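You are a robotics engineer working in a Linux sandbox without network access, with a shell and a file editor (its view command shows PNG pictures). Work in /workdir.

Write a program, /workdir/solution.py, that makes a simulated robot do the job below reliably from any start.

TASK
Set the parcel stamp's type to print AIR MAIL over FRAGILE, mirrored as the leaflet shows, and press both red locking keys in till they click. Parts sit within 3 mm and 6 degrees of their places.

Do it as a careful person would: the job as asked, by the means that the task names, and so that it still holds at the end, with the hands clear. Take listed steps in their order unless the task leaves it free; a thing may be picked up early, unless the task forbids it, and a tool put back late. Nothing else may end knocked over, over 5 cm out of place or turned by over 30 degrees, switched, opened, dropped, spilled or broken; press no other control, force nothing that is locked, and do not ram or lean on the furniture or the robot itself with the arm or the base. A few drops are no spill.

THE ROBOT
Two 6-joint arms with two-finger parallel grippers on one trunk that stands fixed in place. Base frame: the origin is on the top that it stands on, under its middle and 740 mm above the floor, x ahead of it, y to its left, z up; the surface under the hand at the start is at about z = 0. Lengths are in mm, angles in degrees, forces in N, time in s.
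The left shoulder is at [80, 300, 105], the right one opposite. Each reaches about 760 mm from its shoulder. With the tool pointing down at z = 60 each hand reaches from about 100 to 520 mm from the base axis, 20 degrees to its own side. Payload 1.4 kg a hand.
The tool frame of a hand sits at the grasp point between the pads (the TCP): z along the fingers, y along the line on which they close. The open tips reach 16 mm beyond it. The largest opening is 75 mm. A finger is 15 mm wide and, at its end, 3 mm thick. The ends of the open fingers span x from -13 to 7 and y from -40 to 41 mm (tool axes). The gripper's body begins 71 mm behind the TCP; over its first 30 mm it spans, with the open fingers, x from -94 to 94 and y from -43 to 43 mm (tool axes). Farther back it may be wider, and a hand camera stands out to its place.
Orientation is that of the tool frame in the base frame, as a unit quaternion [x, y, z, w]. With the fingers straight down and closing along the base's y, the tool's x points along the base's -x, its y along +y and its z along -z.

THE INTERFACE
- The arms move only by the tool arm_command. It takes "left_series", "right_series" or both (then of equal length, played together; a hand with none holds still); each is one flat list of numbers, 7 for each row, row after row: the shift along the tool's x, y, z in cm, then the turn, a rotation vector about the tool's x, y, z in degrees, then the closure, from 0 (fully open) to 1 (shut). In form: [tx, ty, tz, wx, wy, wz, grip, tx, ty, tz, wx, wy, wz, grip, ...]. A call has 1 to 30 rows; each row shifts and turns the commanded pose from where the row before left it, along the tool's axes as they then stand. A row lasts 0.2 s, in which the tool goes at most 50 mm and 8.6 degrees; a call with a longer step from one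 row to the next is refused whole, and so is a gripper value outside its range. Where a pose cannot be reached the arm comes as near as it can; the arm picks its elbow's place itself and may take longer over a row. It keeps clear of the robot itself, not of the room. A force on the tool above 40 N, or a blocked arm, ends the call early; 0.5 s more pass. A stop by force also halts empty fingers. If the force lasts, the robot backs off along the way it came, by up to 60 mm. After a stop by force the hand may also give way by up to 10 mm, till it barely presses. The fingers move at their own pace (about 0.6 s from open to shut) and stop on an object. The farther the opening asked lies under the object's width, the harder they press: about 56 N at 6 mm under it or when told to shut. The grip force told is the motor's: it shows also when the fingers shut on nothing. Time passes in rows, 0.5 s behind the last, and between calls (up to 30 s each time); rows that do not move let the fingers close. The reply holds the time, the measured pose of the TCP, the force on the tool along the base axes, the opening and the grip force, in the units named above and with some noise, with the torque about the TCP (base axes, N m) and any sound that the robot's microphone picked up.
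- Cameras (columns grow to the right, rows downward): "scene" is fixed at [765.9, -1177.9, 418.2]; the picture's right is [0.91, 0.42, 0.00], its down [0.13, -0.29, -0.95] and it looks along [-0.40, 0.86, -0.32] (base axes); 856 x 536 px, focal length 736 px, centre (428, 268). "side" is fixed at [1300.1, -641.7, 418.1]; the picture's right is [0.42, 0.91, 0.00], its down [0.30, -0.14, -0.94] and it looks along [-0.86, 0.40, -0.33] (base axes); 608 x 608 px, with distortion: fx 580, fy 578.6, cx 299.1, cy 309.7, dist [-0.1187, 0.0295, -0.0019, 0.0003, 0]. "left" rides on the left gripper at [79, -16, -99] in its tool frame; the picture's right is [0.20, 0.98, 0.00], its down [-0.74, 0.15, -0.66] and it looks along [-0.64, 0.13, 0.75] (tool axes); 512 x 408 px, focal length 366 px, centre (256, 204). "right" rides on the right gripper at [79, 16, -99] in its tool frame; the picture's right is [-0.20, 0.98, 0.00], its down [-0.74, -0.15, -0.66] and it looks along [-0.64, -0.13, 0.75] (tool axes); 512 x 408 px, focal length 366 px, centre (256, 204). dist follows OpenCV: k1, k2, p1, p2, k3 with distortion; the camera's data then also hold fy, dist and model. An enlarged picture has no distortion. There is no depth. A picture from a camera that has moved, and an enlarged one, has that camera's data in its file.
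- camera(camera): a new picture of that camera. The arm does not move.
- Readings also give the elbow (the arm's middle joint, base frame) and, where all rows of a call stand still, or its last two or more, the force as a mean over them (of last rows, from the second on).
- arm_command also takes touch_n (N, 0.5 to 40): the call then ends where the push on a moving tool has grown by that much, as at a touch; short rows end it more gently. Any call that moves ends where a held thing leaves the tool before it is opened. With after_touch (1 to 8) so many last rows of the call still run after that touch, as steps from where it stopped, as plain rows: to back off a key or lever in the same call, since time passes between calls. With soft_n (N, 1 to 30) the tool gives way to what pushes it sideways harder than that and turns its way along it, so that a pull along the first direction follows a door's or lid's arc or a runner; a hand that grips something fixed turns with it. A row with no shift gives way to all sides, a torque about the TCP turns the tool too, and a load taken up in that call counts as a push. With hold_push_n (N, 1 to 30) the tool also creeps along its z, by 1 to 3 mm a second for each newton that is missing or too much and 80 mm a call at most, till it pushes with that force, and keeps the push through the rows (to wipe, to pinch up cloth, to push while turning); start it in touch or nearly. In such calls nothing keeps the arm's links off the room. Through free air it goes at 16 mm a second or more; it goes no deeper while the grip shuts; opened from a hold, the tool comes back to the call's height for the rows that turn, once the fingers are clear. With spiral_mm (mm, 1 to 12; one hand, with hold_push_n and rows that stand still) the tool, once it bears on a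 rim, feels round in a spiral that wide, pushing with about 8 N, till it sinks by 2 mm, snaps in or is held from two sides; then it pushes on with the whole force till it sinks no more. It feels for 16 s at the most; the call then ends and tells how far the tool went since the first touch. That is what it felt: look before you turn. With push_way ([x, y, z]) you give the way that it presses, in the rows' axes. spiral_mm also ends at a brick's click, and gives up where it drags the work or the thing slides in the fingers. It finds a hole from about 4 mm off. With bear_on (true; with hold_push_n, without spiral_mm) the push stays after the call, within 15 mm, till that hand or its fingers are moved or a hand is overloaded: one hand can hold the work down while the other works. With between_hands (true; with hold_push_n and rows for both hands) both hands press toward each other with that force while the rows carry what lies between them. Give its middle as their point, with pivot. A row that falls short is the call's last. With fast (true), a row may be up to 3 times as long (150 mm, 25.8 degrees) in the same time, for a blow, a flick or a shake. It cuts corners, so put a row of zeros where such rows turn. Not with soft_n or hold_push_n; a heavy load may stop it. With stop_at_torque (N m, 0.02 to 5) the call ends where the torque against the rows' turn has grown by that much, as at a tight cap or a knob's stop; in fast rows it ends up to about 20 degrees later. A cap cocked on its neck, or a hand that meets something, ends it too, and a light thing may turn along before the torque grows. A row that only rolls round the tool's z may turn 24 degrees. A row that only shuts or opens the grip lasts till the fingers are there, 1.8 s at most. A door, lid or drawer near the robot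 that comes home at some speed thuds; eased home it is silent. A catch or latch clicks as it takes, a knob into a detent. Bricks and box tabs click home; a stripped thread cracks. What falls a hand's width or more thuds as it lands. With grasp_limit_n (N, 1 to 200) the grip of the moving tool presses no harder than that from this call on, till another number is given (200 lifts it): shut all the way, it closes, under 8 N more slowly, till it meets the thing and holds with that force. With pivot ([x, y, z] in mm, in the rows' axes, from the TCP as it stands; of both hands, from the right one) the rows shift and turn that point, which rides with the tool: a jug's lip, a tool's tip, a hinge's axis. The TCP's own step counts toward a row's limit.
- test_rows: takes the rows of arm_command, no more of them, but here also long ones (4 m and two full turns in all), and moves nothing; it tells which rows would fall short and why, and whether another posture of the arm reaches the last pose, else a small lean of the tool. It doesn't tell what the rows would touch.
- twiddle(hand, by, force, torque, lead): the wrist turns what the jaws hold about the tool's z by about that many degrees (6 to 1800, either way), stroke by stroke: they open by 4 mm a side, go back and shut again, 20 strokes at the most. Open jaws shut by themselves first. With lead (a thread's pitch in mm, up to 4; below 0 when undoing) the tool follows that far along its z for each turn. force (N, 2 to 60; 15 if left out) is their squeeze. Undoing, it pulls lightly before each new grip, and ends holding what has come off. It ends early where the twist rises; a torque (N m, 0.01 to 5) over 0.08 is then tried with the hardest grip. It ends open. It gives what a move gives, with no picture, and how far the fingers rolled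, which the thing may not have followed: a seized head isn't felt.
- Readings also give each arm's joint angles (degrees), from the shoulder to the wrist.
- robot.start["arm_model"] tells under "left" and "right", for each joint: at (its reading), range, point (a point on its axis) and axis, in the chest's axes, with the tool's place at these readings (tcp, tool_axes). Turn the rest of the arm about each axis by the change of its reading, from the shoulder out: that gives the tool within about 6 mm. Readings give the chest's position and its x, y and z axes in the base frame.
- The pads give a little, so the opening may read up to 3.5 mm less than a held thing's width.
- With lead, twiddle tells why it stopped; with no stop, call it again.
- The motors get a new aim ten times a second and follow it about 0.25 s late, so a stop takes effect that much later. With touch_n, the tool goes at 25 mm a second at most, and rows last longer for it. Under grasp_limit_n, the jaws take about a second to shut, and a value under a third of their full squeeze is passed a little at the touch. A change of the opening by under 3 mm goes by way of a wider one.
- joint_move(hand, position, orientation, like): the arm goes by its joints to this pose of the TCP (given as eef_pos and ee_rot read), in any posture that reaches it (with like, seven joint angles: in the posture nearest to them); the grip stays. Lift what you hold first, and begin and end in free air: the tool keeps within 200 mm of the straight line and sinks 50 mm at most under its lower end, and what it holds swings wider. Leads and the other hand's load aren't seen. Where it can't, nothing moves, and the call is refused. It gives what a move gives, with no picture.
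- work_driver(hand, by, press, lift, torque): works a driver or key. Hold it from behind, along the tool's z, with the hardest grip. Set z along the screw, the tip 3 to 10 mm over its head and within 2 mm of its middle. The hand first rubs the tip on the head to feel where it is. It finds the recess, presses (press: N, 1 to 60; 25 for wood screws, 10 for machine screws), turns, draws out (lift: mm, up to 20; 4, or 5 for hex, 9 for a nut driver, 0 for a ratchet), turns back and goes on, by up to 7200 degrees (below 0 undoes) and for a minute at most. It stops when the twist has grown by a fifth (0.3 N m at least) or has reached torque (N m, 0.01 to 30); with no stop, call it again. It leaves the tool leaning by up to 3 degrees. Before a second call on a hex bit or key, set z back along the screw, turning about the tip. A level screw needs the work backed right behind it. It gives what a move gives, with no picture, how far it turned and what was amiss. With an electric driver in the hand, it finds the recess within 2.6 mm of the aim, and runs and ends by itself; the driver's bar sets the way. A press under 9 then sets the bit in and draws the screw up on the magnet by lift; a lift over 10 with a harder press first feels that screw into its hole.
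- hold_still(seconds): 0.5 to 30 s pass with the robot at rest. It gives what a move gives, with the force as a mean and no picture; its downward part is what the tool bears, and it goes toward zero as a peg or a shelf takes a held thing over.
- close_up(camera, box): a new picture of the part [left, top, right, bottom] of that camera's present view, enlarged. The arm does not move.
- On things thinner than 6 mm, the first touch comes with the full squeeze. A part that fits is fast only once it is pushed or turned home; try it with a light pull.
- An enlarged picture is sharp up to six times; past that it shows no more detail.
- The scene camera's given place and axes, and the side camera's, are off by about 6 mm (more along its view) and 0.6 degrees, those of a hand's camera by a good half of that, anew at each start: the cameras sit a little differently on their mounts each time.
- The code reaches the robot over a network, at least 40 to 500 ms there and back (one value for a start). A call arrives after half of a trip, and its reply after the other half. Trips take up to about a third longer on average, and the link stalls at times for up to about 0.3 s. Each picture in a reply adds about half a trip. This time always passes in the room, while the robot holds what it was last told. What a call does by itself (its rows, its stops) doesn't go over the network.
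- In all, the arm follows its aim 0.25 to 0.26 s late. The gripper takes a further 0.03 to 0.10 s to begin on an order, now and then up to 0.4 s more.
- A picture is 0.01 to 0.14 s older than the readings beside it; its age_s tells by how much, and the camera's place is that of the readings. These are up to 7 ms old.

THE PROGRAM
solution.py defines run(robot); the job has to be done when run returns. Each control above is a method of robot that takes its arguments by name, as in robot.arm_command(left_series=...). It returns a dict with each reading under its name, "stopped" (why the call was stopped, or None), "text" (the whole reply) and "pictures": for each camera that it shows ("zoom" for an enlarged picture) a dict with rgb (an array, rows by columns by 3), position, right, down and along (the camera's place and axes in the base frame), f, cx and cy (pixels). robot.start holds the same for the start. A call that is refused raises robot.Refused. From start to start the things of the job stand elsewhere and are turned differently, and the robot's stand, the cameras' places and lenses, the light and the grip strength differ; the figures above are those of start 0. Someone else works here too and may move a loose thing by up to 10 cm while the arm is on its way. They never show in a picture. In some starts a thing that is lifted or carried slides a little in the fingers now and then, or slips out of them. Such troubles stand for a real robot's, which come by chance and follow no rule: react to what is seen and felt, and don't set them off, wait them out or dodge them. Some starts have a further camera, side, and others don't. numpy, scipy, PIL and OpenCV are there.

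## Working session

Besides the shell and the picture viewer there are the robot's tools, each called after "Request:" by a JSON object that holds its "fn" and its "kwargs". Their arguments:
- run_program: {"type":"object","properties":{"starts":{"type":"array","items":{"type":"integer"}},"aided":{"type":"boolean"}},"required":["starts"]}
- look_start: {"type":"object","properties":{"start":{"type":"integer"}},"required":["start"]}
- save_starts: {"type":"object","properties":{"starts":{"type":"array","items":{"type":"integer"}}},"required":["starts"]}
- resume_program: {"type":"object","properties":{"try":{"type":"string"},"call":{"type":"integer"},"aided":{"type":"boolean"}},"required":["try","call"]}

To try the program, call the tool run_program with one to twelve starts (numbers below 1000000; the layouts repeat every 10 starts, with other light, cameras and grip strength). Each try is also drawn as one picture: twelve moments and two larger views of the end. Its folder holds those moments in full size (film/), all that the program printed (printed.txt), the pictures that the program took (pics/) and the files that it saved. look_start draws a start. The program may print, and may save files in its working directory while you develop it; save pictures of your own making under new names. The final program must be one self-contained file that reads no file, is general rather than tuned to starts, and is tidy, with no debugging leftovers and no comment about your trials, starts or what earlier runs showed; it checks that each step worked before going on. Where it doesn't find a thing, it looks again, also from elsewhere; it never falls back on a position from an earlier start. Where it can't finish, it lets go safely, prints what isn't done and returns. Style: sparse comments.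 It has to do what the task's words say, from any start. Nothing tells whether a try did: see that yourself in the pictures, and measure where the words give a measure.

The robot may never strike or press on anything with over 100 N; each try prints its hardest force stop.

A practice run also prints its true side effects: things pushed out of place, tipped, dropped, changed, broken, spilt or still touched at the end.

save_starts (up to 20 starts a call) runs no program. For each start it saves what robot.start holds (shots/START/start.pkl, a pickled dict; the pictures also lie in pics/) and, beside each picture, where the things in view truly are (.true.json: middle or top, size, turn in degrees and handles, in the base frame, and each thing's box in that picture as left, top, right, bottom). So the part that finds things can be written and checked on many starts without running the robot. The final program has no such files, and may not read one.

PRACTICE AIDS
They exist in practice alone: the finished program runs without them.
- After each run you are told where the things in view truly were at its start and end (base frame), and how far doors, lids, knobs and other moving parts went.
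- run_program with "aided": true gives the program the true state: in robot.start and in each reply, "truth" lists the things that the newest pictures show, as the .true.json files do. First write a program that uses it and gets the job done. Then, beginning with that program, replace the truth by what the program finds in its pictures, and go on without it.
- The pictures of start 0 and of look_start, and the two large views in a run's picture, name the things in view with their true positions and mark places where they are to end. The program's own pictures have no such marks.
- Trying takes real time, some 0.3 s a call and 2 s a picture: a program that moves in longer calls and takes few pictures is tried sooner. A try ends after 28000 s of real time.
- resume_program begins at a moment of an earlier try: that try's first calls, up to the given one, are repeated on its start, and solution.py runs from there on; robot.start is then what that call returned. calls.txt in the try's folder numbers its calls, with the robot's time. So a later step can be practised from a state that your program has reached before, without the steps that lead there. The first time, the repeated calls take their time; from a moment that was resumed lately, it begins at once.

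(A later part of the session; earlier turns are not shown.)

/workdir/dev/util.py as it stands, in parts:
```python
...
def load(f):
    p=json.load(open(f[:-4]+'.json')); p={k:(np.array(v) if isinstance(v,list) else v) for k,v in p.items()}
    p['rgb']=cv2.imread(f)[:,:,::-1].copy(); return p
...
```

```bash
cd /workdir; for s in 056_start162 056_start142 056_start152 056_start172 053_start122 052_start112; do echo "== $s"; grep -n "plan key rank[34]" runs/$s/notes.txt | head -1 | cut -d: -f1 | while read n; do sed -n "$((n-4)),$((n+24))p" runs/$s/notes.txt | cut -c1-200; done; done
```

```text
== 056_start162
[221 c979 117s] find key key@[814, -281, 10] z+ yaw33
[222 c983 117s] measure True 0.63 [-0.6  0.5  1.4] -45.45 side+1
[222 c992 117s] push 14 went [ 2.51 -0.49  0.23] calls 3 F [-1.  2.  5.]
[222 c994 117s] tighten None
[222 c995 132s] plan key rank4 final=False b-0.09 p78>78 o68 e1.0 look16 DRAG -135 L60 turn13 [-6. 80. 29. -6. 71. 69.]
[223 c999 132s] reread True key@[815, -279, 10] z+ yaw33 0.0
[223 c999 132s] examine True key@[815, -279, 10] z+ yaw33
[223 c1000 147s] plan key rank4 final=False b-0.38 p78>78 o73 e0.9 look16 DRAG -135 L60 turn14 [-6. 80. 29. -6. 69. 70.]
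[224 c1005 160s] plan key rank4 final=False b-0.38 p78>78 o73 e0.9 look16 DRAG -135 L60 turn14 [-6. 80. 29. -6. 69. 70.]
[224 c1012 160s] close_in calls 7 miss [ 3.1 -7.5  2.1]
[224 c1016 160s] drag key@[774, -323, 10] z+ yaw33 r 715
[224 c1016 160s] find key key@[774, -323, 10] z+ yaw33
[224 c1017 161s] plan key rank2 final=False b-2.08 p59>59 o38 e1.0 look24 LOOSE skew37 [-2. 68. 40. 13. 98. 37.] [-135.   36.]
[225 c1021 161s] reread False key@[774, -323, 10] z+ yaw33 0.0
[225 c1021 161s] lose key@[774, -323, 10] z+ yaw33
[226 c1022 161s] !! SETBACK the part is not where it was
[226 c1023 161s] recover None
[230 c1031 162s] find key key@[818, -274, 7] x- yaw127
[230 c1031 177s] ! plan the part is out of reach
[230 c1031 177s] !! SETBACK the part is out of reach
[230 c1031 177s] recover None
[230 c1031 177s] find key key@[818, -274, 7] x- yaw127
[231 c1034 178s] reread True key@[817, -277, 7] x- yaw127 0.0
[231 c1034 178s] examine True key@[817, -277, 7] x- yaw127
[231 c1034 192s] ! plan the part is out of reach
[231 c1034 192s] !! SETBACK the part is out of reach
[231 c1034 192s] recover None
[231 c1034 192s] find key key@[817, -277, 7] x- yaw127
[231 c1034 192s] examine_around key@[817, -277, 7] x- yaw127
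== 056_start142
[213 c943 108s] find key key@[815, -279, 10] z+ yaw32
[214 c947 108s] measure True 0.65 [ 0.  -0.1  1.7] -45.32 side+1
[214 c955 108s] push 14 went [ 4.16 -0.38  0.31] calls 4 F [-1.  2.  6.]
[214 c957 108s] tighten None
[214 c958 123s] plan key rank4 final=False b-0.31 p79>79 o72 e1.0 look16 DRAG -135 L60 turn14 [-6. 80. 30. -7. 69. 70.]
[215 c961 123s] reread True key@[813, -280, 10] z+ yaw32 0.0
[215 c961 123s] examine True key@[813, -280, 10] z+ yaw32
[215 c962 139s] plan key rank4 final=False b-0.21 p77>77 o70 e1.0 look16 DRAG -135 L60 turn14 [-6. 80. 28. -5. 70. 70.]
[216 c967 152s] plan key rank4 final=False b-0.21 p77>77 o70 e1.0 look16 DRAG -135 L60 turn14 [-6. 80. 28. -5. 70. 70.]
[216 c974 152s] close_in calls 7 miss [-1.2  2.5 -1.1]
[216 c977 152s] drag key@[772, -324, 10] z+ yaw32 r 712
[216 c977 152s] find key key@[772, -324, 10] z+ yaw32
[216 c978 153s] plan key rank2 final=False b-2.11 p59>59 o38 e1.1 look16 LOOSE skew38 [-2. 67. 42. 12. 98. 37.] [-135.   36.]
[217 c982 154s] reread False key@[772, -324, 10] z+ yaw32 0.0
[217 c982 154s] lose key@[772, -324, 10] z+ yaw32
[218 c983 154s] !! SETBACK the part is not where it was
[218 c984 154s] recover None
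[221 c991 155s] find key key@[808, -282, 7] x- yaw124
[221 c992 170s] plan key rank4 final=False b0.04 p74>74 o52 e0.7 look16 DRAG -135 L60 turn13 [-6. 80. 29. -2. 71. 69.]
[222 c995 170s] reread True key@[811, -281, 7] x- yaw125 0.0
[222 c995 170s] examine True key@[811, -281, 7] x- yaw125
[222 c996 185s] plan key rank4 final=False b-0.16 p75>75 o54 e0.7 look16 DRAG -135 L60 turn13 [-6. 80. 29. -3. 71. 69.]
[223 c1001 198s] plan key rank4 final=False b-0.16 p75>75 o54 e0.7 look16 DRAG -135 L60 turn13 [-6. 80. 29. -3. 71. 69.]
[223 c1010 198s] close_in calls 9 miss [-0.8  2.6  0.2]
[223 c1014 198s] drag key@[769, -325, 7] x- yaw125 r 710
[223 c1014 198s] find key key@[769, -325, 7] x- yaw125
[223 c1015 205s] plan key rank3 final=False b1.00 p68>68 o70 e2.0 look16 DRAG -180 L60 turn4 [-8. 65. 52. -5. 81. 78.]
[224 c1018 205s] reread True key@[777, -320, 8] x- yaw-54 1.0
[225 c1020 212s] plan key rank3 final=False b1.00 p68>68 o70 e2.0 look16 DRAG -165 L60 turn-6 [-5. 65. 53. -6. 93. 83.]
== 056_start152
[215 c933 113s] find key key@[815, -281, 10] z+ yaw33
[216 c937 113s] measure True 0.58 [-0.3  0.7  1.2] -45.62 side+1
[216 c945 113s] push 14 went [ 5.8  -0.41  0.21] calls 4 F [-0.  3.  5.]
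[216 c947 113s] tighten None
[216 c948 128s] plan key rank4 final=False b-0.12 p79>79 o72 e1.2 look16 DRAG -135 L60 turn13 [-6. 79. 31. -9. 71. 70.]
[217 c951 128s] reread True key@[814, -280, 10] z+ yaw34 0.0
[217 c951 128s] examine True key@[814, -280, 10] z+ yaw34
[217 c952 143s] plan key rank4 final=False b-0.03 p79>79 o75 e1.1 look16 DRAG -135 L60 turn13 [-6. 79. 31. -8. 71. 70.]
[218 c957 156s] plan key rank4 final=False b-0.03 p79>79 o75 e1.1 look16 DRAG -135 L60 turn13 [-6. 79. 31. -8. 71. 70.]
[218 c965 156s] close_in calls 8 miss [-0.1  0.7 -0.1]
[218 c968 156s] drag key@[773, -324, 10] z+ yaw34 r 714
[218 c968 156s] find key key@[773, -324, 10] z+ yaw34
[218 c969 157s] plan key rank2 final=False b-2.06 p59>59 o38 e1.1 look16 LOOSE skew36 [-2. 68. 41. 12. 98. 37.] [-135.   36.]
[219 c973 157s] reread False key@[773, -324, 10] z+ yaw34 0.0
[219 c973 157s] lose key@[773, -324, 10] z+ yaw34
[220 c974 157s] !! SETBACK the part is not where it was
[220 c975 157s] recover None
[223 c982 158s] find key key@[805, -284, 7] x- yaw126
[223 c983 173s] plan key rank4 final=False b0.33 p73>73 o43 e1.0 look110 DRAG -135 L60 turn12 [-6. 80. 29. -2. 72. 70.]
[224 c986 173s] reread True key@[808, -286, 7] x- yaw126 0.0
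[224 c986 173s] examine True key@[808, -286, 7] x- yaw126
[224 c987 189s] plan key rank4 final=False b0.16 p73>73 o51 e1.0 look110 DRAG -150 L60 turn11 [-6. 80. 28. -1. 73. 72.]
[225 c990 189s] reread False key@[808, -286, 7] x- yaw126 0.0
[225 c990 189s] lose key@[808, -286, 7] x- yaw126
[227 c992 189s] !! SETBACK the part is not where it was
[227 c992 189s] recover None
[231 c1000 190s] find key key@[806, -283, 7] x- yaw127
[231 c1001 205s] plan key rank4 final=False b0.22 p74>74 o43 e0.9 look110 DRAG -135 L60 turn13 [-6. 80. 30. -3. 71. 69.]
[232 c1004 206s] reread True key@[807, -287, 7] x- yaw126 0.0
== 056_start172
[224 c982 130s] recover None
[224 c982 130s] find key key@[818, -277, 10] z+ yaw34
[225 c985 130s] reread True key@[815, -281, 10] z+ yaw32 0.0
[225 c985 130s] examine True key@[815, -281, 10] z+ yaw32
[225 c986 144s] plan key rank4 final=False b0.03 p79>79 o73 e1.2 look16 DRAG -135 L60 turn12 [ -6.  79.  32. -10.  71.  70.]
[226 c990 145s] reread True key@[817, -280, 10] z+ yaw33 0.0
[226 c990 145s] examine True key@[817, -280, 10] z+ yaw33
[226 c991 160s] plan key rank4 final=False b-0.28 p79>79 o69 e1.2 look16 DRAG -135 L60 turn12 [-6. 79. 32. -9. 71. 70.]
[227 c998 174s] plan key rank4 final=False b-0.28 p79>79 o69 e1.2 look16 DRAG -135 L60 turn12 [-6. 79. 32. -9. 71. 70.]
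[227 c1003 174s] close_in calls 5 miss [-0.3 -0.4 -0.3]
[227 c1006 174s] drag key@[776, -324, 10] z+ yaw33 r 716
[227 c1006 174s] find key key@[776, -324, 10] z+ yaw33
[228 c1009 174s] reread False key@[776, -324, 10] z+ yaw33 0.0
[228 c1009 174s] lose key@[776, -324, 10] z+ yaw33
[228 c1009 174s] examine True key@[776, -324, 10] z+ yaw33
[232 c1017 175s] find key key@[812, -282, 7] x- yaw127
[232 c1018 190s] plan key rank4 final=False b-0.16 p75>75 o64 e0.7 look16 DRAG -135 L60 turn12 [-6. 80. 28. -3. 72. 69.]
[233 c1021 190s] reread True key@[811, -287, 7] x- yaw127 0.0
[233 c1021 190s] examine True key@[811, -287, 7] x- yaw127
[233 c1022 205s] plan key rank4 final=False b0.08 p75>75 o68 e0.8 look110 DRAG -150 L60 turn11 [-6. 80. 28. -2. 74. 70.]
[234 c1025 205s] reread False key@[811, -287, 7] x- yaw127 0.0
[234 c1025 205s] lose key@[811, -287, 7] x- yaw127
[236 c1027 205s] !! SETBACK the part is not where it was
[236 c1027 205s] recover None
[240 c1035 206s] find key key@[810, -282, 7] x- yaw127
[240 c1036 221s] plan key rank4 final=False b-0.23 p73>73 o41 e1.0 look16 DRAG -135 L60 turn12 [-6. 80. 29. -2. 71. 68.]
[241 c1039 221s] reread True key@[813, -281, 7] x- yaw127 0.0
[241 c1039 221s] examine True key@[813, -281, 7] x- yaw127
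[241 c1040 236s] plan key rank4 final=False b-0.28 p75>75 o68 e0.7 look16 DRAG -135 L60 turn12 [-5. 80. 28. -2. 72. 69.]
== 053_start122
[221 c981 132s] find key key@[815, -280, 10] z+ yaw33
[222 c985 133s] measure True 0.68 [0.5 0.  1.2] -45.79 side+1
[222 c993 133s] push 14 went [ 3.87 -0.4  -0.25] calls 3 F [0. 2. 5.]
[222 c995 133s] tighten None
[222 c996 147s] plan key rank4 final=False b0.00 p80>80 o75 e1.0 look16 DRAG -135 L60 turn12 [ -6.  79.  32. -11.  71.  71.]
[223 c999 148s] reread True key@[814, -280, 10] z+ yaw33 0.0
[223 c999 148s] examine True key@[814, -280, 10] z+ yaw33
[223 c1000 161s] plan key rank4 final=False b0.06 p80>80 o72 e1.0 look16 DRAG -135 L60 turn13 [ -6.  79.  33. -12.  70.  71.]
[224 c1006 174s] plan key rank4 final=False b0.06 p80>80 o72 e1.0 look16 DRAG -135 L60 turn13 [ -6.  79.  33. -12.  70.  71.]
[224 c1012 174s] close_in calls 6 miss [-1.   3.3 -0.8]
[224 c1015 174s] drag key@[773, -324, 10] z+ yaw33 r 713
[224 c1015 174s] find key key@[773, -324, 10] z+ yaw33
[224 c1016 175s] plan key rank2 final=False b-2.09 p59>59 o38 e1.1 look24 LOOSE skew37 [-2. 68. 41. 12. 98. 37.] [-135.   36.]
[225 c1020 176s] reread True key@[776, -319, 15] z+ yaw35 5.3
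[226 c1022 176s] plan key rank2 final=False b-2.05 p59>59 o38 e0.9 look45 LOOSE skew36 [-2. 69. 38. 15. 98. 37.] [-135.   36.]
[227 c1026 177s] reread True key@[776, -318, 14] z+ yaw35 4.2
[227 c1029 177s] close_in calls 7 miss [0.2 0.2 0.7]
[227 c1031 177s] check_hold 0.68 12.8 [ 7.1 -0.  14.7] [ 1. -0. 89.]
[227 c1033 177s] check_hold 0.68 12.8 [ 7.1 -0.  14.7] [ 1.  0. 89.]
[227 c1036 177s] put_down key@[644, -278, 10] z+ yaw35
[227 c1036 177s] find key key@[644, -278, 10] z+ yaw35
[227 c1037 177s] plan key rank0 final=True b-0.13 p40>40 o36 e2.0 look16
[228 c1040 177s] reread True key@[654, -275, 12] z+ yaw61 1.4
[229 c1043 177s] plan key rank1 final=False b0.00 p46>31 o31 e2.0 look16
[230 c1046 177s] reread True key@[654, -278, 11] z+ yaw61 1.3
[231 c1049 178s] plan key rank1 final=False b0.00 p46>31 o30 e2.0 look16
[232 c1052 178s] reread True key@[653, -280, 12] z+ yaw61 2.2
[232 c1054 178s] close_in calls 5 miss [ 0.1 -0.5 -0.4]
[233 c1057 178s] check_hold 1.39 13.0 [ 6.5  0.2 16.2] [ 0. 12. 78.]
== 052_start112
[230 c1024 204s] recover None
[230 c1024 204s] find key key@[819, -275, 10] z+ yaw33
[231 c1027 204s] reread True key@[814, -280, 10] z+ yaw33 0.0
[231 c1027 204s] examine True key@[814, -280, 10] z+ yaw33
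[231 c1028 223s] plan key rank4 final=False b-0.05 p79>79 o74 e1.0 look16 DRAG -135 L60 turn13 [-6. 80. 30. -8. 70. 70.]
[232 c1032 224s] reread True key@[813, -282, 10] z+ yaw32 0.0
[232 c1032 224s] examine True key@[813, -282, 10] z+ yaw32
[232 c1033 227s] plan key rank3 final=False b0.00 p80>80 o70 e0.7 look16 DRAG -135 L60 turn14 [ -6.  79.  34. -11.  69.  66.]
[233 c1039 230s] plan key rank3 final=False b0.00 p80>80 o70 e0.7 look16 DRAG -135 L60 turn14 [ -6.  79.  34. -11.  69.  66.]
[233 c1045 230s] close_in calls 6 miss [-1.5  2.6  1.1]
[233 c1048 230s] drag key@[772, -325, 10] z+ yaw32 r 712
[233 c1048 230s] find key key@[772, -325, 10] z+ yaw32
[234 c1051 231s] reread False key@[772, -325, 10] z+ yaw32 0.0
[234 c1051 231s] lose key@[772, -325, 10] z+ yaw32
[234 c1051 231s] examine True key@[772, -325, 10] z+ yaw32
[239 c1062 232s] find key key@[810, -284, 7] x- yaw126
[239 c1063 246s] plan key rank4 final=False b0.03 p75>75 o59 e1.0 look16 DRAG -150 L60 turn12 [-6. 80. 28. -2. 72. 69.]
[240 c1066 247s] reread True key@[811, -282, 7] x- yaw127 0.0
[240 c1066 247s] examine True key@[811, -282, 7] x- yaw127
[240 c1067 262s] plan key rank4 final=False b-0.02 p75>75 o61 e0.7 look16 DRAG -135 L60 turn12 [-6. 80. 28. -3. 72. 70.]
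[241 c1072 275s] plan key rank4 final=False b-0.02 p75>75 o61 e0.7 look16 DRAG -135 L60 turn12 [-6. 80. 28. -3. 72. 70.]
[241 c1079 275s] close_in calls 7 miss [-1.4  2.9  2. ]
[241 c1083 275s] drag key@[770, -325, 7] x- yaw127 r 710
[241 c1083 275s] find key key@[770, -325, 7] x- yaw127
[241 c1084 282s] plan key rank3 final=False b1.00 p68>68 o45 e2.0 look16 DRAG -180 L60 turn14 [-9. 70. 43.  0. 70. 62.]
[242 c1089 283s] reread True key@[773, -319, 11] x- yaw-52 3.5
[243 c1091 289s] plan key rank3 final=False b1.00 p68>68 o45 e2.0 look16 DRAG -165 L60 turn4 [-6. 66. 51. -5. 82. 67.]
[244 c1095 289s] reread True key@[773, -319, 11] x- yaw-52 3.6
[244 c1099 289s] close_in calls 8 miss [-0.2  0.7  0.2]
```

```bash
cd /workdir; cat src/p8_scene.py
```

```text
# ---------------------------------------------------------------- what stands where

GAZE = np.array([-.39, -.08, .917])  # a line of sight, in the tool's axes, that passes well clear of the fingers
TRAY_TOP, CELL = 9, 12
STAMP_RIM = [(x, y, 12 - STAMP_TOP) for x in np.linspace(-107, 107, 11) for y in np.linspace(-61, 61, 7)
             if abs(x) == 107 or abs(y) == 61]  # places right against the cradle


class Scene:
    """Finds the stamp, the leaflet and the loose parts, and takes the arm safely among them."""

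    def __init__(self, arm):
        self.arm = arm
        self.stamp = self.white = self.held = self.focus = None
        self.leaflet, self.parts, self.trays = [], [], []
        self.stamp_in_doubt = False
        self.rows = [[] for _ in CHANNELS]  # the parts that are set, in the stamp's frame
        self.rng = np.random.default_rng(0)
        self.cells = np.moveaxis(np.mgrid[0:860:CELL, -1090:490:CELL, 0:1], 0, -1)[:, :, 0].astype(float)
        self.green = np.zeros(self.cells.shape[:2])
        self.spots = self.cells[::2, ::2].reshape(-1, 3) + (0, 0, 12)
        self.spots = self.spots[norm(self.spots - BASE, axis=1) < 790]
        self.unseen = np.ones(len(self.spots), bool)

    def fixtures(self):
        stamp = [] if self.stamp is None else [(self.stamp, *box) for box in STAMP_BOXES]
        return robot_boxes() + stamp + self.leaflet + [part.box() for part in self.set_parts()]

    def set_parts(self):
        return [part.at(self.stamp @ part.T) for row in self.rows for part in row]

    def obstacles(self, but=None, near=True):
        """All but one part; near that one, the table is taken to be as high as it seems under it."""
        floor = np.clip(but.bottom - self.level_at(but.place), -6, 6) if but and near else 0
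        trays = [(shift(z=floor) @ T, lo, hi) for T, lo, hi in self.trays]
        return Boxes(self.fixtures() + trays + [part.box() for part in self.parts if part is not but], floor)

    def route(self, goal, opening, beyond=()):
        """Poses that lead to a pose through free air, or None. The robot must also allow those beyond it."""
        boxes, balls = self.obstacles(), hand_balls(max(self.arm.opening, opening))
        if self.held is not None:
            balls = np.vstack([balls, (*self.held.T[:3, 3], 17)])
        ends = ik(self.arm.goal), ik(goal)

        def room(q):
            return np.array([boxes.clearance(q, balls), (apply(fk(q), balls[:, :3])[:, 2] - balls[:, 3]).min() - 20])

        tight, places = np.array([room(q) - 1.5 for q in ends]), np.array([fk(q)[:3, 3] for q in ends])

        def free(a, b, berth):
            for q in joint_steps(a, b, 15, 5):
                away = norm(fk(q)[:3, 3] - places, axis=1, keepdims=True)
                if (room(q) < np.minimum(tight + away / 5, np.clip(away / 8, berth, 22)).min(0)).any():
                    return False
            return True

        def exits(q):
            T = fk(q)
            azimuth, radius = q[0], norm(T[:2, 3] - BASE[:2])
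            raised = [shift(z=max(30, height - T[2, 3])) @ T for height in (90, 150)] + [T @ shift(z=-80)]
            stations = (min(radius, 420), 200, 25), (min(radius, 280), 170, 5), (310, 190, 22)
            first = [ik(U) for U in raised if self.arm.slack(U) > 1]
            second = [ik(U) for U in (polar(azimuth, *station, q[5]) for station in stations) if self.arm.slack(U) > 1]
            return [[q]] + [[q, a] for a in first + second] + [[q, a, b] for a in first for b in second]

        ways = [a + b[::-1] for a in exits(ends[0]) for b in exits(ends[1])]
        ways.sort(key=lambda way: abs(np.diff(way, axis=0)).max(1).sum() + 10 * len(way))
        known, refusals = {}, 0
        for berth, way in itertools.product((22, 12), ways):
            legs = {(a.tobytes(), b.tobytes(), berth): (a, b) for a, b in zip(way, way[1:])}
            if all(known.get(name, True) for name in legs) and all(
                    name in known or known.setdefault(name, free(*leg, berth)) for name, leg in legs.items()):
                poses = [fk(q) for leg in legs.values() for q in joint_steps(*leg)]
                if self.arm.allows(poses + list(beyond), opening):
                    return poses
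                refusals += 1
                if refusals == (2 if beyond else 6):
                    break
        return None

    def travel(self, goal, opening=None, way=None):
        way = way or self.route(goal, self.arm.opening if opening is None else opening)
        if way is None:
            raise Setback("no free way")
        if opening is not None:
            self.arm.set_jaws(opening)
        stopped = self.arm.play(way + [goal])
        if not stopped and (np.array(gap(self.arm.T, goal)) > (6, 2.5)).any():
            self.arm.aim = self.arm.told  # from here on, the aim makes up for the sag
            stopped = self.arm.line(goal)
        if stopped:
            raise Setback(stopped)

    def reaches(self, goal):
        """Goes to a pose if a way leads there."""
        way = self.route(goal, FULL_OPENING)
        if way:
            self.travel(goal, FULL_OPENING, way)
        return bool(way)

    def facing(self, target, R, distance):
        """The tool's pose, turned as R, in which the camera has a point in good sight."""
        return pose(R, target - R @ (self.arm.calibration.mount[:3, 3] + distance * GAZE))

    def roomy(self, T, boxes, room=25):
        return self.arm.slack(T) > 2.5 and boxes.clearance(ik(T), hand_balls(FULL_OPENING)) > room

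    def find_stamp(self):
        """A first fit of the stamp, as the uncalibrated arm sees it."""
        views = []
        for azimuth, radius in ((10, 270), (10, 170), (40, 230), (-25, 230), (70, 230), (-55, 230)):
            if not self.reaches(polar(azimuth, radius, *((190, 12) if radius > 200 else (150, 0)))):
                continue
            views.append(self.arm.look())
            self.white = table_colour(views)
            patch = wood_patch(views[-1], self.white)
            if len(patch) < 1500:
                continue
            target = np.median(views[-1].on_level(patch, STAMP_TOP), 0)
            for tilt, roll in ((8, 0), (16, -35), (16, 35), (24, 0)):
                T = self.facing(target, polar(heading(target - BASE), 0, 0, tilt, roll)[:3, :3], 215 + 2 * tilt)
                if norm(T[:2, 3] - BASE[:2]) > 370 or not self.roomy(T, self.obstacles()) or not self.reaches(T):
                    continue
                view = self.arm.look()
                patch = wood_patch(view, self.white)
                if len(patch) < 1500:
                    break
                target, turn = np.median(view.on_level(patch, STAMP_TOP), 0), grain_heading(view, patch)
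                fit = search_stamp(view, [pose(rz(turn + 90 * k), target) for k in range(4)], 42)
                reverse = search_stamp(view, [fit.T @ pose(rz(180))], 0)
                if fully_seen(fit) and stamp_merit(fit) > 1.1 * stamp_merit(reverse):
                    return fit
        raise Setback("the stamp is not in sight")

    def calibrate(self):
        arm, fits, views = self.arm, [self.find_stamp()], []
        self.stamp, _ = arm.calibration.solve(fits)
        behind = pose(rz(heading(self.stamp[:3, 3] - BASE) - 90), (*self.stamp[:2, 3], 0))
        self.leaflet = leaflet_boxes(behind @ shift(y=110), 500)
        boxes, postures = self.obstacles(), []
        for _ in range(4000):
            R = rz(heading(self.stamp[:3, 3] - BASE)) @ rot(self.rng.uniform(-1, 1, 3) * (35, 35, 0)) @ DOWN
            R = R @ rz(self.rng.uniform(-100, 100))
            T = self.facing(self.stamp[:3, 3], R, self.rng.uniform(215, 330))
            if (R @ GAZE)[2] < -.7 and T[2, 3] > 125 and self.roomy(T, boxes, 35):
                postures.append(ik(T))
            if len(postures) == 300:
                break
        used = [ik(arm.T)]
        while len(fits) < 14 and len(used) < min(24, len(postures)):
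            spread = norm((np.array(postures)[:, None] - used) * (1, 1, 1, 1, 1, .35), axis=2).min(1)
            used.append(postures[spread.argmax()])
            if not self.reaches(fk(used[-1])):
                continue
            views.append(arm.look())
            fit = search_stamp(views[-1], [self.stamp], 30 if len(fits) < 5 else 12)
            if fully_seen(fit):
                fits.append(fit)
                self.stamp, _ = arm.calibration.solve(fits)
        if len(fits) < 6:
            raise Setback("the stamp cannot be measured")
        self.stamp, misfits = arm.calibration.solve(fits)
        fits = [fit for fit, misfit in zip(fits, misfits) if misfit < 2.5 * np.median(misfits)]
        self.stamp, _ = arm.calibration.solve(fits, finger_tips(views))
        self.spots = np.vstack([self.spots, apply(self.stamp, STAMP_RIM)])
        self.unseen = np.ones(len(self.spots), bool)
        return views

    def find_leaflet(self, views):
        for azimuth in (20, 50, -10, 80):
            if self.reaches(polar(azimuth, min(300, norm(self.stamp[:2, 3] - BASE[:2]) + 30), 260, 30)):
                views = views + [self.arm.look()]
        views = [self.arm.locate(view) for view in views]
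        for view in views:
            for box in STAMP_BOXES:
                view.hide(apply(self.stamp, corners(*box)), 4)
        self.white = table_colour(views)
        T, share = search_leaflet(views[-4:], self.stamp)
        if share > .45:
            self.leaflet = leaflet_boxes(T)

    def in_sight(self, view, points, boxes):
        """Which points a view shows near enough, from a fair angle, and unhidden."""
        ray = points - view.eye
        slope = -ray[:, 2] / norm(ray, axis=1)
        good = (norm(ray, axis=1) < 560) & (slope > .45) & (slope < .94) & (ray @ view.T[:3, 2] > 50)
        for offset in ((14, 0, 0), (-14, 0, 0), (0, 14, 0), (0, -14, 0)):
            if good.any():
                good[good] = view.sees(points[good] + view.T[:3, :3] @ offset)
        good[good] = ~boxes.screens(view.eye, points[good])
        return good

    def note_trays(self, view, boxes):
        red, _, bright = view.tint(self.white)
        points = self.cells.reshape(-1, 3) + (0, 0, TRAY_TOP - 2)
        seen = self.in_sight(view, points, boxes)
        green = sample(((red < -.06) & (bright < -.25)).astype(np.float32), view.project(points[seen]))
        self.green.reshape(-1)[seen] += 2 * green - .7
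        mask = cv2.morphologyEx((self.green > 0).astype(np.uint8), cv2.MORPH_CLOSE, np.ones((3, 3)))
        count, labels = cv2.connectedComponents(mask)
        self.trays = []
        for cells in (self.cells[labels == i] for i in range(1, count)):
            (x, y), size, turn = cv2.minAreaRect(cells[:, :2].astype(np.float32))
            if len(cells) > 12 and max(size) < 420:
                half = np.array(size) / 2 + CELL / 3
                self.trays.append((pose(rz(turn), (x, y, 0)), (*-half, 0), (*half, TRAY_TOP - 1)))

    def on_stamp(self, point):
        return point[2] > STAMP_TOP / 2 and (abs(apply(inv(self.stamp), point)[:2]) < np.add(STAMP_HALF, 14)).all()

    def level_at(self, point):
        if self.on_stamp(point):
            return STAMP_TOP - CHANNEL_DEPTH / 2
        return TRAY_TOP if self.trays and Boxes(self.trays).distance(np.array([(*point[:2], 4)]))[0] < -3.9 else 0

    def close_up(self, point, but=None):
        """An enlarged picture of a point, with what is known to stand before it masked."""
        near = self.arm.zoom(point, 75)
        around = point + corners((-8, -8, -5), (8, 8, 8))
        red, yellow, _ = near.tint(self.white)
        wood = ((red > .17) & (red > .6 * yellow) & (red < abs(yellow) + .3)).astype(np.uint8)
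        for T, lo, hi in self.obstacles(but).boxes:
            if not self.on_stamp(point) if T is self.stamp else norm(T[:3, 3] - point) > 15 and hi[2] > TRAY_TOP - 1:
                if Boxes([(T, lo, hi)]).screens(near.eye, around).any():
                    mask = near.outline(apply(T, corners(lo, hi)))
                    if T is self.stamp:
                        mask &= cv2.dilate(cv2.morphologyEx(wood, cv2.MORPH_OPEN, np.ones((3, 3))), np.ones((7, 7)))
                    near.free &= 1 - mask
        return near

    def read(self, view, point, level, is_key, expected=None):
        """The part near a point, or None."""
        part = read_part(view, self.white, point, level, is_key, expected)
        if not part and self.obstacles(expected).distance(point[None])[0] < 28:
            part = read_part(view, self.white, point, level, is_key, expected, leaning=True)
        if part and norm(part.place - view.eye) > 230 and not self.on_stamp(part.place):
            part.seen_from = view.eye
            self.ground(part)
        return part

    def ground(self, part):
        """From afar, a part's distance is told best by what it rests on, as far as the trays are known."""
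        if part.seen_from is not None:
            ray = part.place - part.seen_from
            part.T = shift(*ray / ray[2] * (self.level_at(part.place) - part.bottom)) @ part.T

    def record(self, reading):
        """Enters a reading as the part known at that place, or as a new one."""
        alike = [part for part in self.parts if (part.kind == KEY) == (reading.kind == KEY)
                 and norm(part.place - reading.place) < (15 if part.kind != reading.kind or not part.kind else 18)]
        if not alike:
            self.parts.append(reading)
            return reading
        part = min(alike, key=lambda part: norm(part.place - reading.place))
        part.adopt(reading)
        return part

    def observe(self, view, on_stamp=False):
        """Brings the trays and the loose parts up to date with a wide picture: those on the table, or on the stamp."""
        boxes = Boxes(self.fixtures())
        self.note_trays(view, boxes)
        for part in self.parts:
            self.ground(part)
        self.unseen &= ~self.in_sight(view, self.spots, boxes)
        for is_key, colour in enumerate(part_colours(view, self.white)):
            fresh = (colour > .5).astype(np.uint8) & view.free
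            for part in [part for part in self.parts if (part.kind == KEY) == is_key]:
                scale = view.scale(part.place)
                if (fresh & view.outline(part.corners(), 7 * scale)).sum() < 8 * scale ** 2:
                    if self.in_sight(view, part.place[None], self.obstacles(part))[0]:
                        self.lose(part)
            if on_stamp:
                fresh &= view.outline(apply(self.stamp, corners(np.r_[STAMP_HALF, 0], -np.r_[STAMP_HALF, 0])))
            else:
                fresh &= 1 - view.outline(apply(self.stamp, corners(*STAMP_BOXES[1])), view.scale(self.stamp[:3, 3]))
            tried = []
            for _ in range(14):
                for part in self.parts + self.set_parts():
                    fresh &= 1 - view.outline(part.corners(), 6 * view.scale(part.place))
                seeds = [seed for seed in self.seeds(view, fresh, boxes, on_stamp)
                         if all(norm(seed - other) > 8 for other in tried)]
                if not seeds:
                    break
                tried.append(seeds[0])
                reading = self.read(self.close_up(seeds[0]), seeds[0], self.level_at(seeds[0]), is_key)
                if reading:
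                    self.record(reading)

    def seeds(self, view, mask, boxes, on_stamp):
        """Where patches of a part's colour and size lie, nearest first."""
        _, _, stats, middles = cv2.connectedComponentsWithStats(cv2.morphologyEx(mask, cv2.MORPH_OPEN, np.ones((2, 2))))
        found = []
        for (_, _, width, height, area), middle in zip(stats[1:], middles[1:]):
            seed = view.on_level(middle, self.level_at(view.on_level(middle, STAMP_TOP if on_stamp else 16)) + 10)
            scale, inside = view.scale(seed), (middle > 8).all() and (middle < np.array(mask.shape[::-1]) - 8).all()
            if (inside and area > 35 * scale ** 2 and max(width, height) < 85 * scale and norm(seed - view.eye) < 600
                    and norm(seed - BASE) < 810 and seed[0] > -10 and not boxes.screens(view.eye, seed[None])[0]):
                found.append(seed)
        return sorted(found, key=lambda seed: norm(seed - view.eye))

    def lose(self, part, reach=135):
        """Forgets a part, and that the table around it has been searched."""
        if part in self.parts:
            self.parts.remove(part)
        self.unseen |= norm((self.spots - part.place)[:, :2], axis=1) < reach
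        self.focus = part.place

    def viewpoints(self, targets, nearest, farthest, count=160):
        """Safe poses, drawn at random, that have one of the targets in the picture."""
        boxes, found = self.obstacles(), []
        for _ in range(8 * count):
            target = targets[self.rng.integers(len(targets))]
            R = polar(heading(target - BASE), 0, 0, *self.rng.uniform((-25, -110), (55, 110)))[:3, :3]
            R = rot(np.r_[target[:2] - BASE[:2], 0] / norm(target[:2] - BASE[:2]) * self.rng.uniform(-35, 35)) @ R
            T = self.facing(target, R, self.rng.uniform(nearest, farthest))
            if T[2, 3] > 70 and norm(T[:2, 3] - BASE[:2]) < 560 and ik(T)[2] > 45 and self.roomy(T, boxes):
                found.append(T)
                if len(found) == count:
                    break
        return found

    def visit(self, poses, worth):
        """Goes to the pose whose picture would be worth most; False if none is worth anything."""
        here = ik(self.arm.goal)
        rated = [(worth(self.arm.imagine(T)) / (1 + abs(ik(T) - here).max() / 300), T) for T in poses]
        return any(value > 0 and self.reaches(T) for value, T in sorted(rated, key=lambda r: -r[0])[:5])

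    def search(self, least=0.):
        """Looks at more of the table, first near the stamp or the last loss; False if no view would add that much."""
        boxes = Boxes(self.fixtures())
        spots = self.spots[self.unseen & (boxes.distance(self.spots) > 6)]
        weights = np.exp(-(norm(spots - (self.stamp[:3, 3] if self.focus is None else self.focus), axis=1) / 400) ** 2)
        if not len(spots):
            return False
        poses = self.viewpoints(self.rng.choice(spots, 200, p=weights / weights.sum()), 220, 480)
        if not self.visit(poses, lambda view: weights @ self.in_sight(view, spots, boxes) - least):
            return False
        self.observe(self.arm.look())
        return True

    def reread(self, part, lenient=False):
        """Measures a part anew; False if it is not there. If lenient, its colour in its place is proof enough."""
        view = self.close_up(part.place, part)
        reading = self.read(view, part.place, max(0, part.bottom), part.kind == KEY, part)
        if reading is None or norm(reading.place - part.place) > 25:
            whole = view.outline(part.corners())
            colour = part_colours(view, self.white)[part.kind == KEY][whole & view.free > 0]
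            return lenient and (len(colour) < whole.sum() / 4 or colour.mean() > .25)
        if any(other is not part and norm((other.place - reading.place)[:2]) < 10 for other in self.parts):
            return False
        part.adopt(reading)
        ray = part.place - view.eye
        if part.kind in (KEY, BLANK) and norm(ray) < min(230, 2 * abs(ray @ part.T[:3, 0])):  # only its wide side tells
            part.T = find_foot(view, self.white, part)
        return True

    def examine(self, part, merit=lambda way, distance: min(way[2], .7) / distance ** 2):
        """Measures a part from a place where nothing hides it; False if there is no such place."""
        boxes = self.obstacles(part)
        core, rim = (part.place + corners((-half, -half, -4), (half, half, 8)) for half in (7, 16))

        def worth(view):
            ray = view.eye - part.place
            if ray[2] < .35 * norm(ray) or boxes.screens(view.eye, core).any():
                return 0
            return (1.5 - boxes.screens(view.eye, rim).mean()) * merit(ray / norm(ray), norm(ray))

        if not self.visit(self.viewpoints([part.place], 190, 400, 300), worth):
            return False
        if not self.reread(part):
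            self.lose(part)
        return True

    def examine_around(self, part):
        for other in [other for other in self.parts if 0 < norm(other.place - part.place) < 150]:
            if other in self.parts and self.examine(other) and other not in self.parts:
                self.observe(self.arm.look(), self.on_stamp(other.place))

    def inspect(self, part):
        """Looks for a block's letter on the faces not seen yet; False if no view shows more."""
        normals = part.unseen_faces()
        part.looks += 1
        if part.looks > 4 or not (normals[:, 2] > -.5).any():
            return False
        return self.examine(part, lambda way, _: (normals @ way - .42).clip(0, .25).sum())

    def view_stamp(self):
        """A picture of the whole stamp from a new side, and the stamp's pose in it."""
        top = apply(self.stamp, list(itertools.product((-90, -30, 30, 90), (-45, 45), [16])))
        boxes, last = Boxes(robot_boxes() + self.leaflet), self.arm.imagine(self.arm.T).eye

        def worth(view):
            way = view.eye - top.mean(0)
            novelty = min(90, norm(view.eye - last))
            return self.in_sight(view, top, boxes).mean() ** 4 * way[2] ** 2 / norm(way) ** 2.5 * novelty

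        for nearest in (230, 300, 370):
            if not self.visit(self.viewpoints([self.stamp[:3, 3]], nearest, nearest + 70, 300), worth):
                continue
            view = self.arm.look()
            bare = self.without_parts(view)
            fit, patch = search_stamp(bare, [self.stamp], 6), wood_patch(view, self.white)
            if fit.quality() < .6 and len(patch) > 1000:
                turn = wrap(grain_heading(view, patch) - heading(self.stamp[:, 0]), 90)
                guess = pose(rz(turn) @ self.stamp[:3, :3], np.median(view.on_level(patch, STAMP_TOP), 0))
                fit = search_stamp(view, [guess], 42)
            if fit.quality() >= .6:
                if gap(fit.T, self.stamp)[0] > 7:
                    self.stamp = pose(rz(heading(fit.T[:, 0])), (*fit.T[:2, 3], STAMP_TOP))
                return view, fit.T
        raise Setback("the stamp is not in sight")

    def without_parts(self, view):
        bare = copy.copy(view)
        for part in self.set_parts() + self.parts + ([self.held.at(view.hand @ self.held.T)] if self.held else []):
            bare.hide(part.corners(), 2 * view.scale(self.stamp[:3, 3]))
        return bare
```

```bash
cd /workdir; ls shots | tr '\n' ' '; python3 - <<'E'
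import pickle,glob,numpy as np
for s in ['0','1','2','3','12','62','72']:
    try: d=pickle.load(open(f'shots/{s}/start.pkl','rb'))
    except Exception as e: print(s,e); continue
    print(s,d['chest position'],d['right_eef_pos'],d['right_joint angles'],d['right_elbow'])
    m=d['arm_model']['right']
    if s in('0','2'): print(m)
E
cat src/p3_view.py | sed -n 95,173p
```

```text
0 1 10 11 12 13 14 15 16 17 18 19 2 3 4 5 52 6 62 7 72 8 82 9 92 0 [0.0, -0.0, 104.9] [398.8, -297.6, 130.8] [0.2, 24.9, 0.0, 72.8, 82.1, 89.7, 0.5] [191.3, -300.9, 347.5]
{'at': [0.2, 24.87, 0.0, 72.79, 82.1, 89.75, 0.49], 'range': [[-148.0, 173.0], [-88.0, 118.0], [0.0, 0.0], [2.0, 175.0], [-88.0, 88.0], [2.0, 178.0], [-118.0, 118.0]], 'point': [[60.0, -300.0, -40.9], [80.0, -299.9, 0.0], [80.0, -299.9, 0.0], [191.0, -299.5, 239.6], [441.8, -298.6, 266.4], [481.6, -298.5, 192.6], [442.3, -298.5, 157.1]], 'axis': [[0.0, 0.0, 1.0], [-0.0035, 1.0, 0.0], [0.0, 0.0, 0.0], [-0.0035, 1.0, 0.0], [-0.0035, 1.0, 0.0], [-1.0, -0.0035, -0.0043], [0.0043, 0.0044, -1.0]], 'slides': [False, False, False, False, False, False, False], 'tcp': [398.9, -297.7, 25.9], 'tool_axes': [[-1.0, 0.0049, -0.0043], [0.0049, 1.0, 0.0044], [0.0043, 0.0044, -1.0]]}
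1 [0.0, 0.0, 105.0] [397.0, -297.3, 131.2] [0.3, 24.9, 0.0, 72.8, 82.6, 89.7, 0.4] [190.4, -299.0, 345.6]
2 [-0.1, -0.0, 104.8] [396.8, -298.0, 131.5] [0.2, 24.9, 0.0, 72.7, 82.7, 89.8, 0.5] [190.6, -296.9, 347.1]
{'at': [0.21, 24.87, 0.0, 72.67, 82.67, 89.83, 0.48], 'range': [[-148.0, 173.0], [-88.0, 118.0], [0.0, 0.0], [2.0, 175.0], [-88.0, 88.0], [2.0, 178.0], [-118.0, 118.0]], 'point': [[60.0, -300.0, -40.9], [80.0, -299.9, 0.0], [80.0, -299.9, 0.0], [191.0, -299.5, 239.6], [441.8, -298.6, 266.9], [481.0, -298.5, 192.8], [441.4, -298.5, 157.6]], 'axis': [[0.0, 0.0, 1.0], [-0.0036, 1.0, 0.0], [0.0, 0.0, 0.0], [-0.0036, 1.0, 0.0], [-0.0036, 1.0, 0.0], [-1.0, -0.0036, 0.0035], [-0.0035, 0.003, -1.0]], 'slides': [False, False, False, False, False, False, False], 'tcp': [396.9, -297.9, 26.8], 'tool_axes': [[-1.0, 0.0047, 0.0035], [0.0047, 1.0, 0.003], [-0.0035, 0.003, -1.0]]}
3 [-0.1, -0.1, 105.1] [399.0, -297.9, 130.9] [0.2, 24.8, 0.0, 72.8, 82.0, 89.8, 0.5] [191.1, -298.5, 343.4]
12 [0.0, -0.2, 104.8] [397.0, -297.9, 131.8] [0.2, 24.9, 0.0, 72.7, 82.7, 89.8, 0.5] [188.9, -297.4, 345.1]
62 [0.1, -0.1, 105.1] [396.8, -298.0, 132.0] [0.2, 24.9, 0.0, 72.7, 82.7, 89.8, 0.5] [192.1, -300.4, 346.1]
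72 [0.1, -0.0, 104.8] [396.7, -297.8, 131.8] [0.2, 24.9, 0.0, 72.7, 82.7, 89.8, 0.5] [191.3, -300.2, 346.3]
        kernel = np.ones((int(slack) | 1,) * 2, np.uint8)
        maps = [np.maximum(math.cos(a) * gx + math.sin(a) * gy, 0) ** 8 for a in np.arange(24) * math.pi / 12]
        self.maps = np.array([cv2.GaussianBlur(cv2.dilate(m, kernel), (0, 0), slack / 2) for m in maps])

    def support(self, points, along, dark):
        uv, normal, sign = edge_normals(self.view, points, along, dark)
        way = np.round(np.arctan2(normal[..., 1], normal[..., 0]) * 12 / math.pi).astype(int) % 24
        last = np.array(self.view.free.shape[::-1]) - 1
        x, y = np.moveaxis(np.clip(uv.round(), 0, last).astype(int), -1, 0)
        seen = (self.view.free[y, x] > 0) & (x > 0) & (y > 0) & (x < last[0]) & (y < last[1])
        strength = np.maximum(self.maps[way, y, x] * (sign <= 0), self.maps[(way + 12) % 24, y, x] * (sign >= 0))
        return strength * seen, seen


def find_edges(view, points, along, dark, reach, colour=None):
    """For each model point: the nearest good edge across it, its normal, its weight, and whether it is in sight.

    With a colour map, an edge that has a dark side is one where that colour ends, whatever the brightness does."""
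    uv, normal, sign = edge_normals(view, points, along, dark)
    steps = np.arange(-math.ceil(reach) - 1, math.ceil(reach) + 1.1, .5)
    tangent = normal[:, ::-1] * (-1, 1)
    strip = (uv[:, None, None] + steps[:, None, None] * normal[:, None, None]
             + np.linspace(-3, 3, 5)[:, None] * tangent[:, None, None])
    profile = sample(view.log, strip).mean(2)
    seen = sample(view.free.astype(np.float32), strip).min(2) > .99
    change = profile[:, 2:] - profile[:, :-2]
    rise = change.sum(2)
    if colour is not None:
        rise = np.gradient(sample(colour, strip).mean(2), axis=1)[:, 1:-1] + .01 * sign[:, None]
        change[sign != 0] = 2.5 * (change - change.mean(2, keepdims=True))[sign != 0]
    size = norm(change, axis=2) * (seen[:, 2:] & seen[:, :-2])
    left, mid, right, steps = size[:, :-2], size[:, 1:-1], size[:, 2:], steps[2:-2]
    peak = (mid >= left) & (mid > right) & (left * right > 0) & (rise[:, 1:-1] * sign[:, None] <= 0)
    best = (peak * mid / (mid + .1) * np.exp(-(steps / reach) ** 2)).argmax(1)
    left, mid, right, peak = (a[np.arange(len(best)), best] for a in (left, mid, right, peak))
    offset = steps[best] + peak * .25 * (right - left) / np.maximum(2 * mid - left - right, 1e-6)
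    seen = seen[:, seen.shape[1] // 2]
    if view.screen:
        seen = seen & ~view.screen.screens(view.eye, points)
    return uv + offset[:, None] * normal, normal, seen * peak * mid ** 2 / (mid ** 2 + .035 ** 2), seen


class Fit:
    """Moves a model's pose T until its edges lie on a picture's. `doubt` is how far T may be off (mm, degrees)."""

    def __init__(self, view, T, model, reaches, step, doubt, axes=np.eye(3), near=1., colour=None):
        self.view, prior = view, T
        frame = np.kron(np.eye(2), axes)
        stiffness = frame @ np.diag(1 / np.square(doubt)) @ frame.T
        for reach in reaches:
            local, along, dark = dots(model(apply(inv(T), view.eye)), step)
            found, normal, weight, seen = find_edges(
                view, apply(T, local), along @ T[:3, :3].T, dark @ T[:3, :3].T, reach, colour)
            for _ in range(3):
                points = apply(T, local)
                uv = view.project(points)
                miss = ((found - uv) * normal).sum(1)
                slope = np.stack([((view.project(points + e) - uv) * normal).sum(1) for e in np.eye(3) / 100], 1) * 100
                J = np.hstack([slope, np.radians(np.cross(points - T[:3, 3], slope))])
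                trust = weight / (near ** 2 * (1 + (miss / (.3 * reach + .2)) ** 2) ** 2)
                self.information = J.T @ (J * trust[:, None])
                move = np.linalg.solve(self.information + stiffness, J.T @ (trust * miss) + stiffness @ twist(T, prior))
                T = pose(rot(move[3:]) @ T[:3, :3], T[:3, 3] + move[:3])
        self.T, self.along, self.seen = T, along, seen
        self.hits = weight * (abs(miss) < near)

    def quality(self, which=True):
        return (self.hits * which).sum() / max(1, (self.seen & which).sum())


def twist(A, B):
    return np.r_[B[:3, 3] - A[:3, 3], rotvec(B[:3, :3] @ A[:3, :3].T)]


def table_colour(views):
    """The commonest colour that is not wood."""
    pixels = np.vstack([view.log[view.free > 0][::23] for view in views])
    redness = pixels[:, 0] - pixels[:, 2]
    return np.median(pixels[redness < np.percentile(redness, 20) + .25], 0)
```

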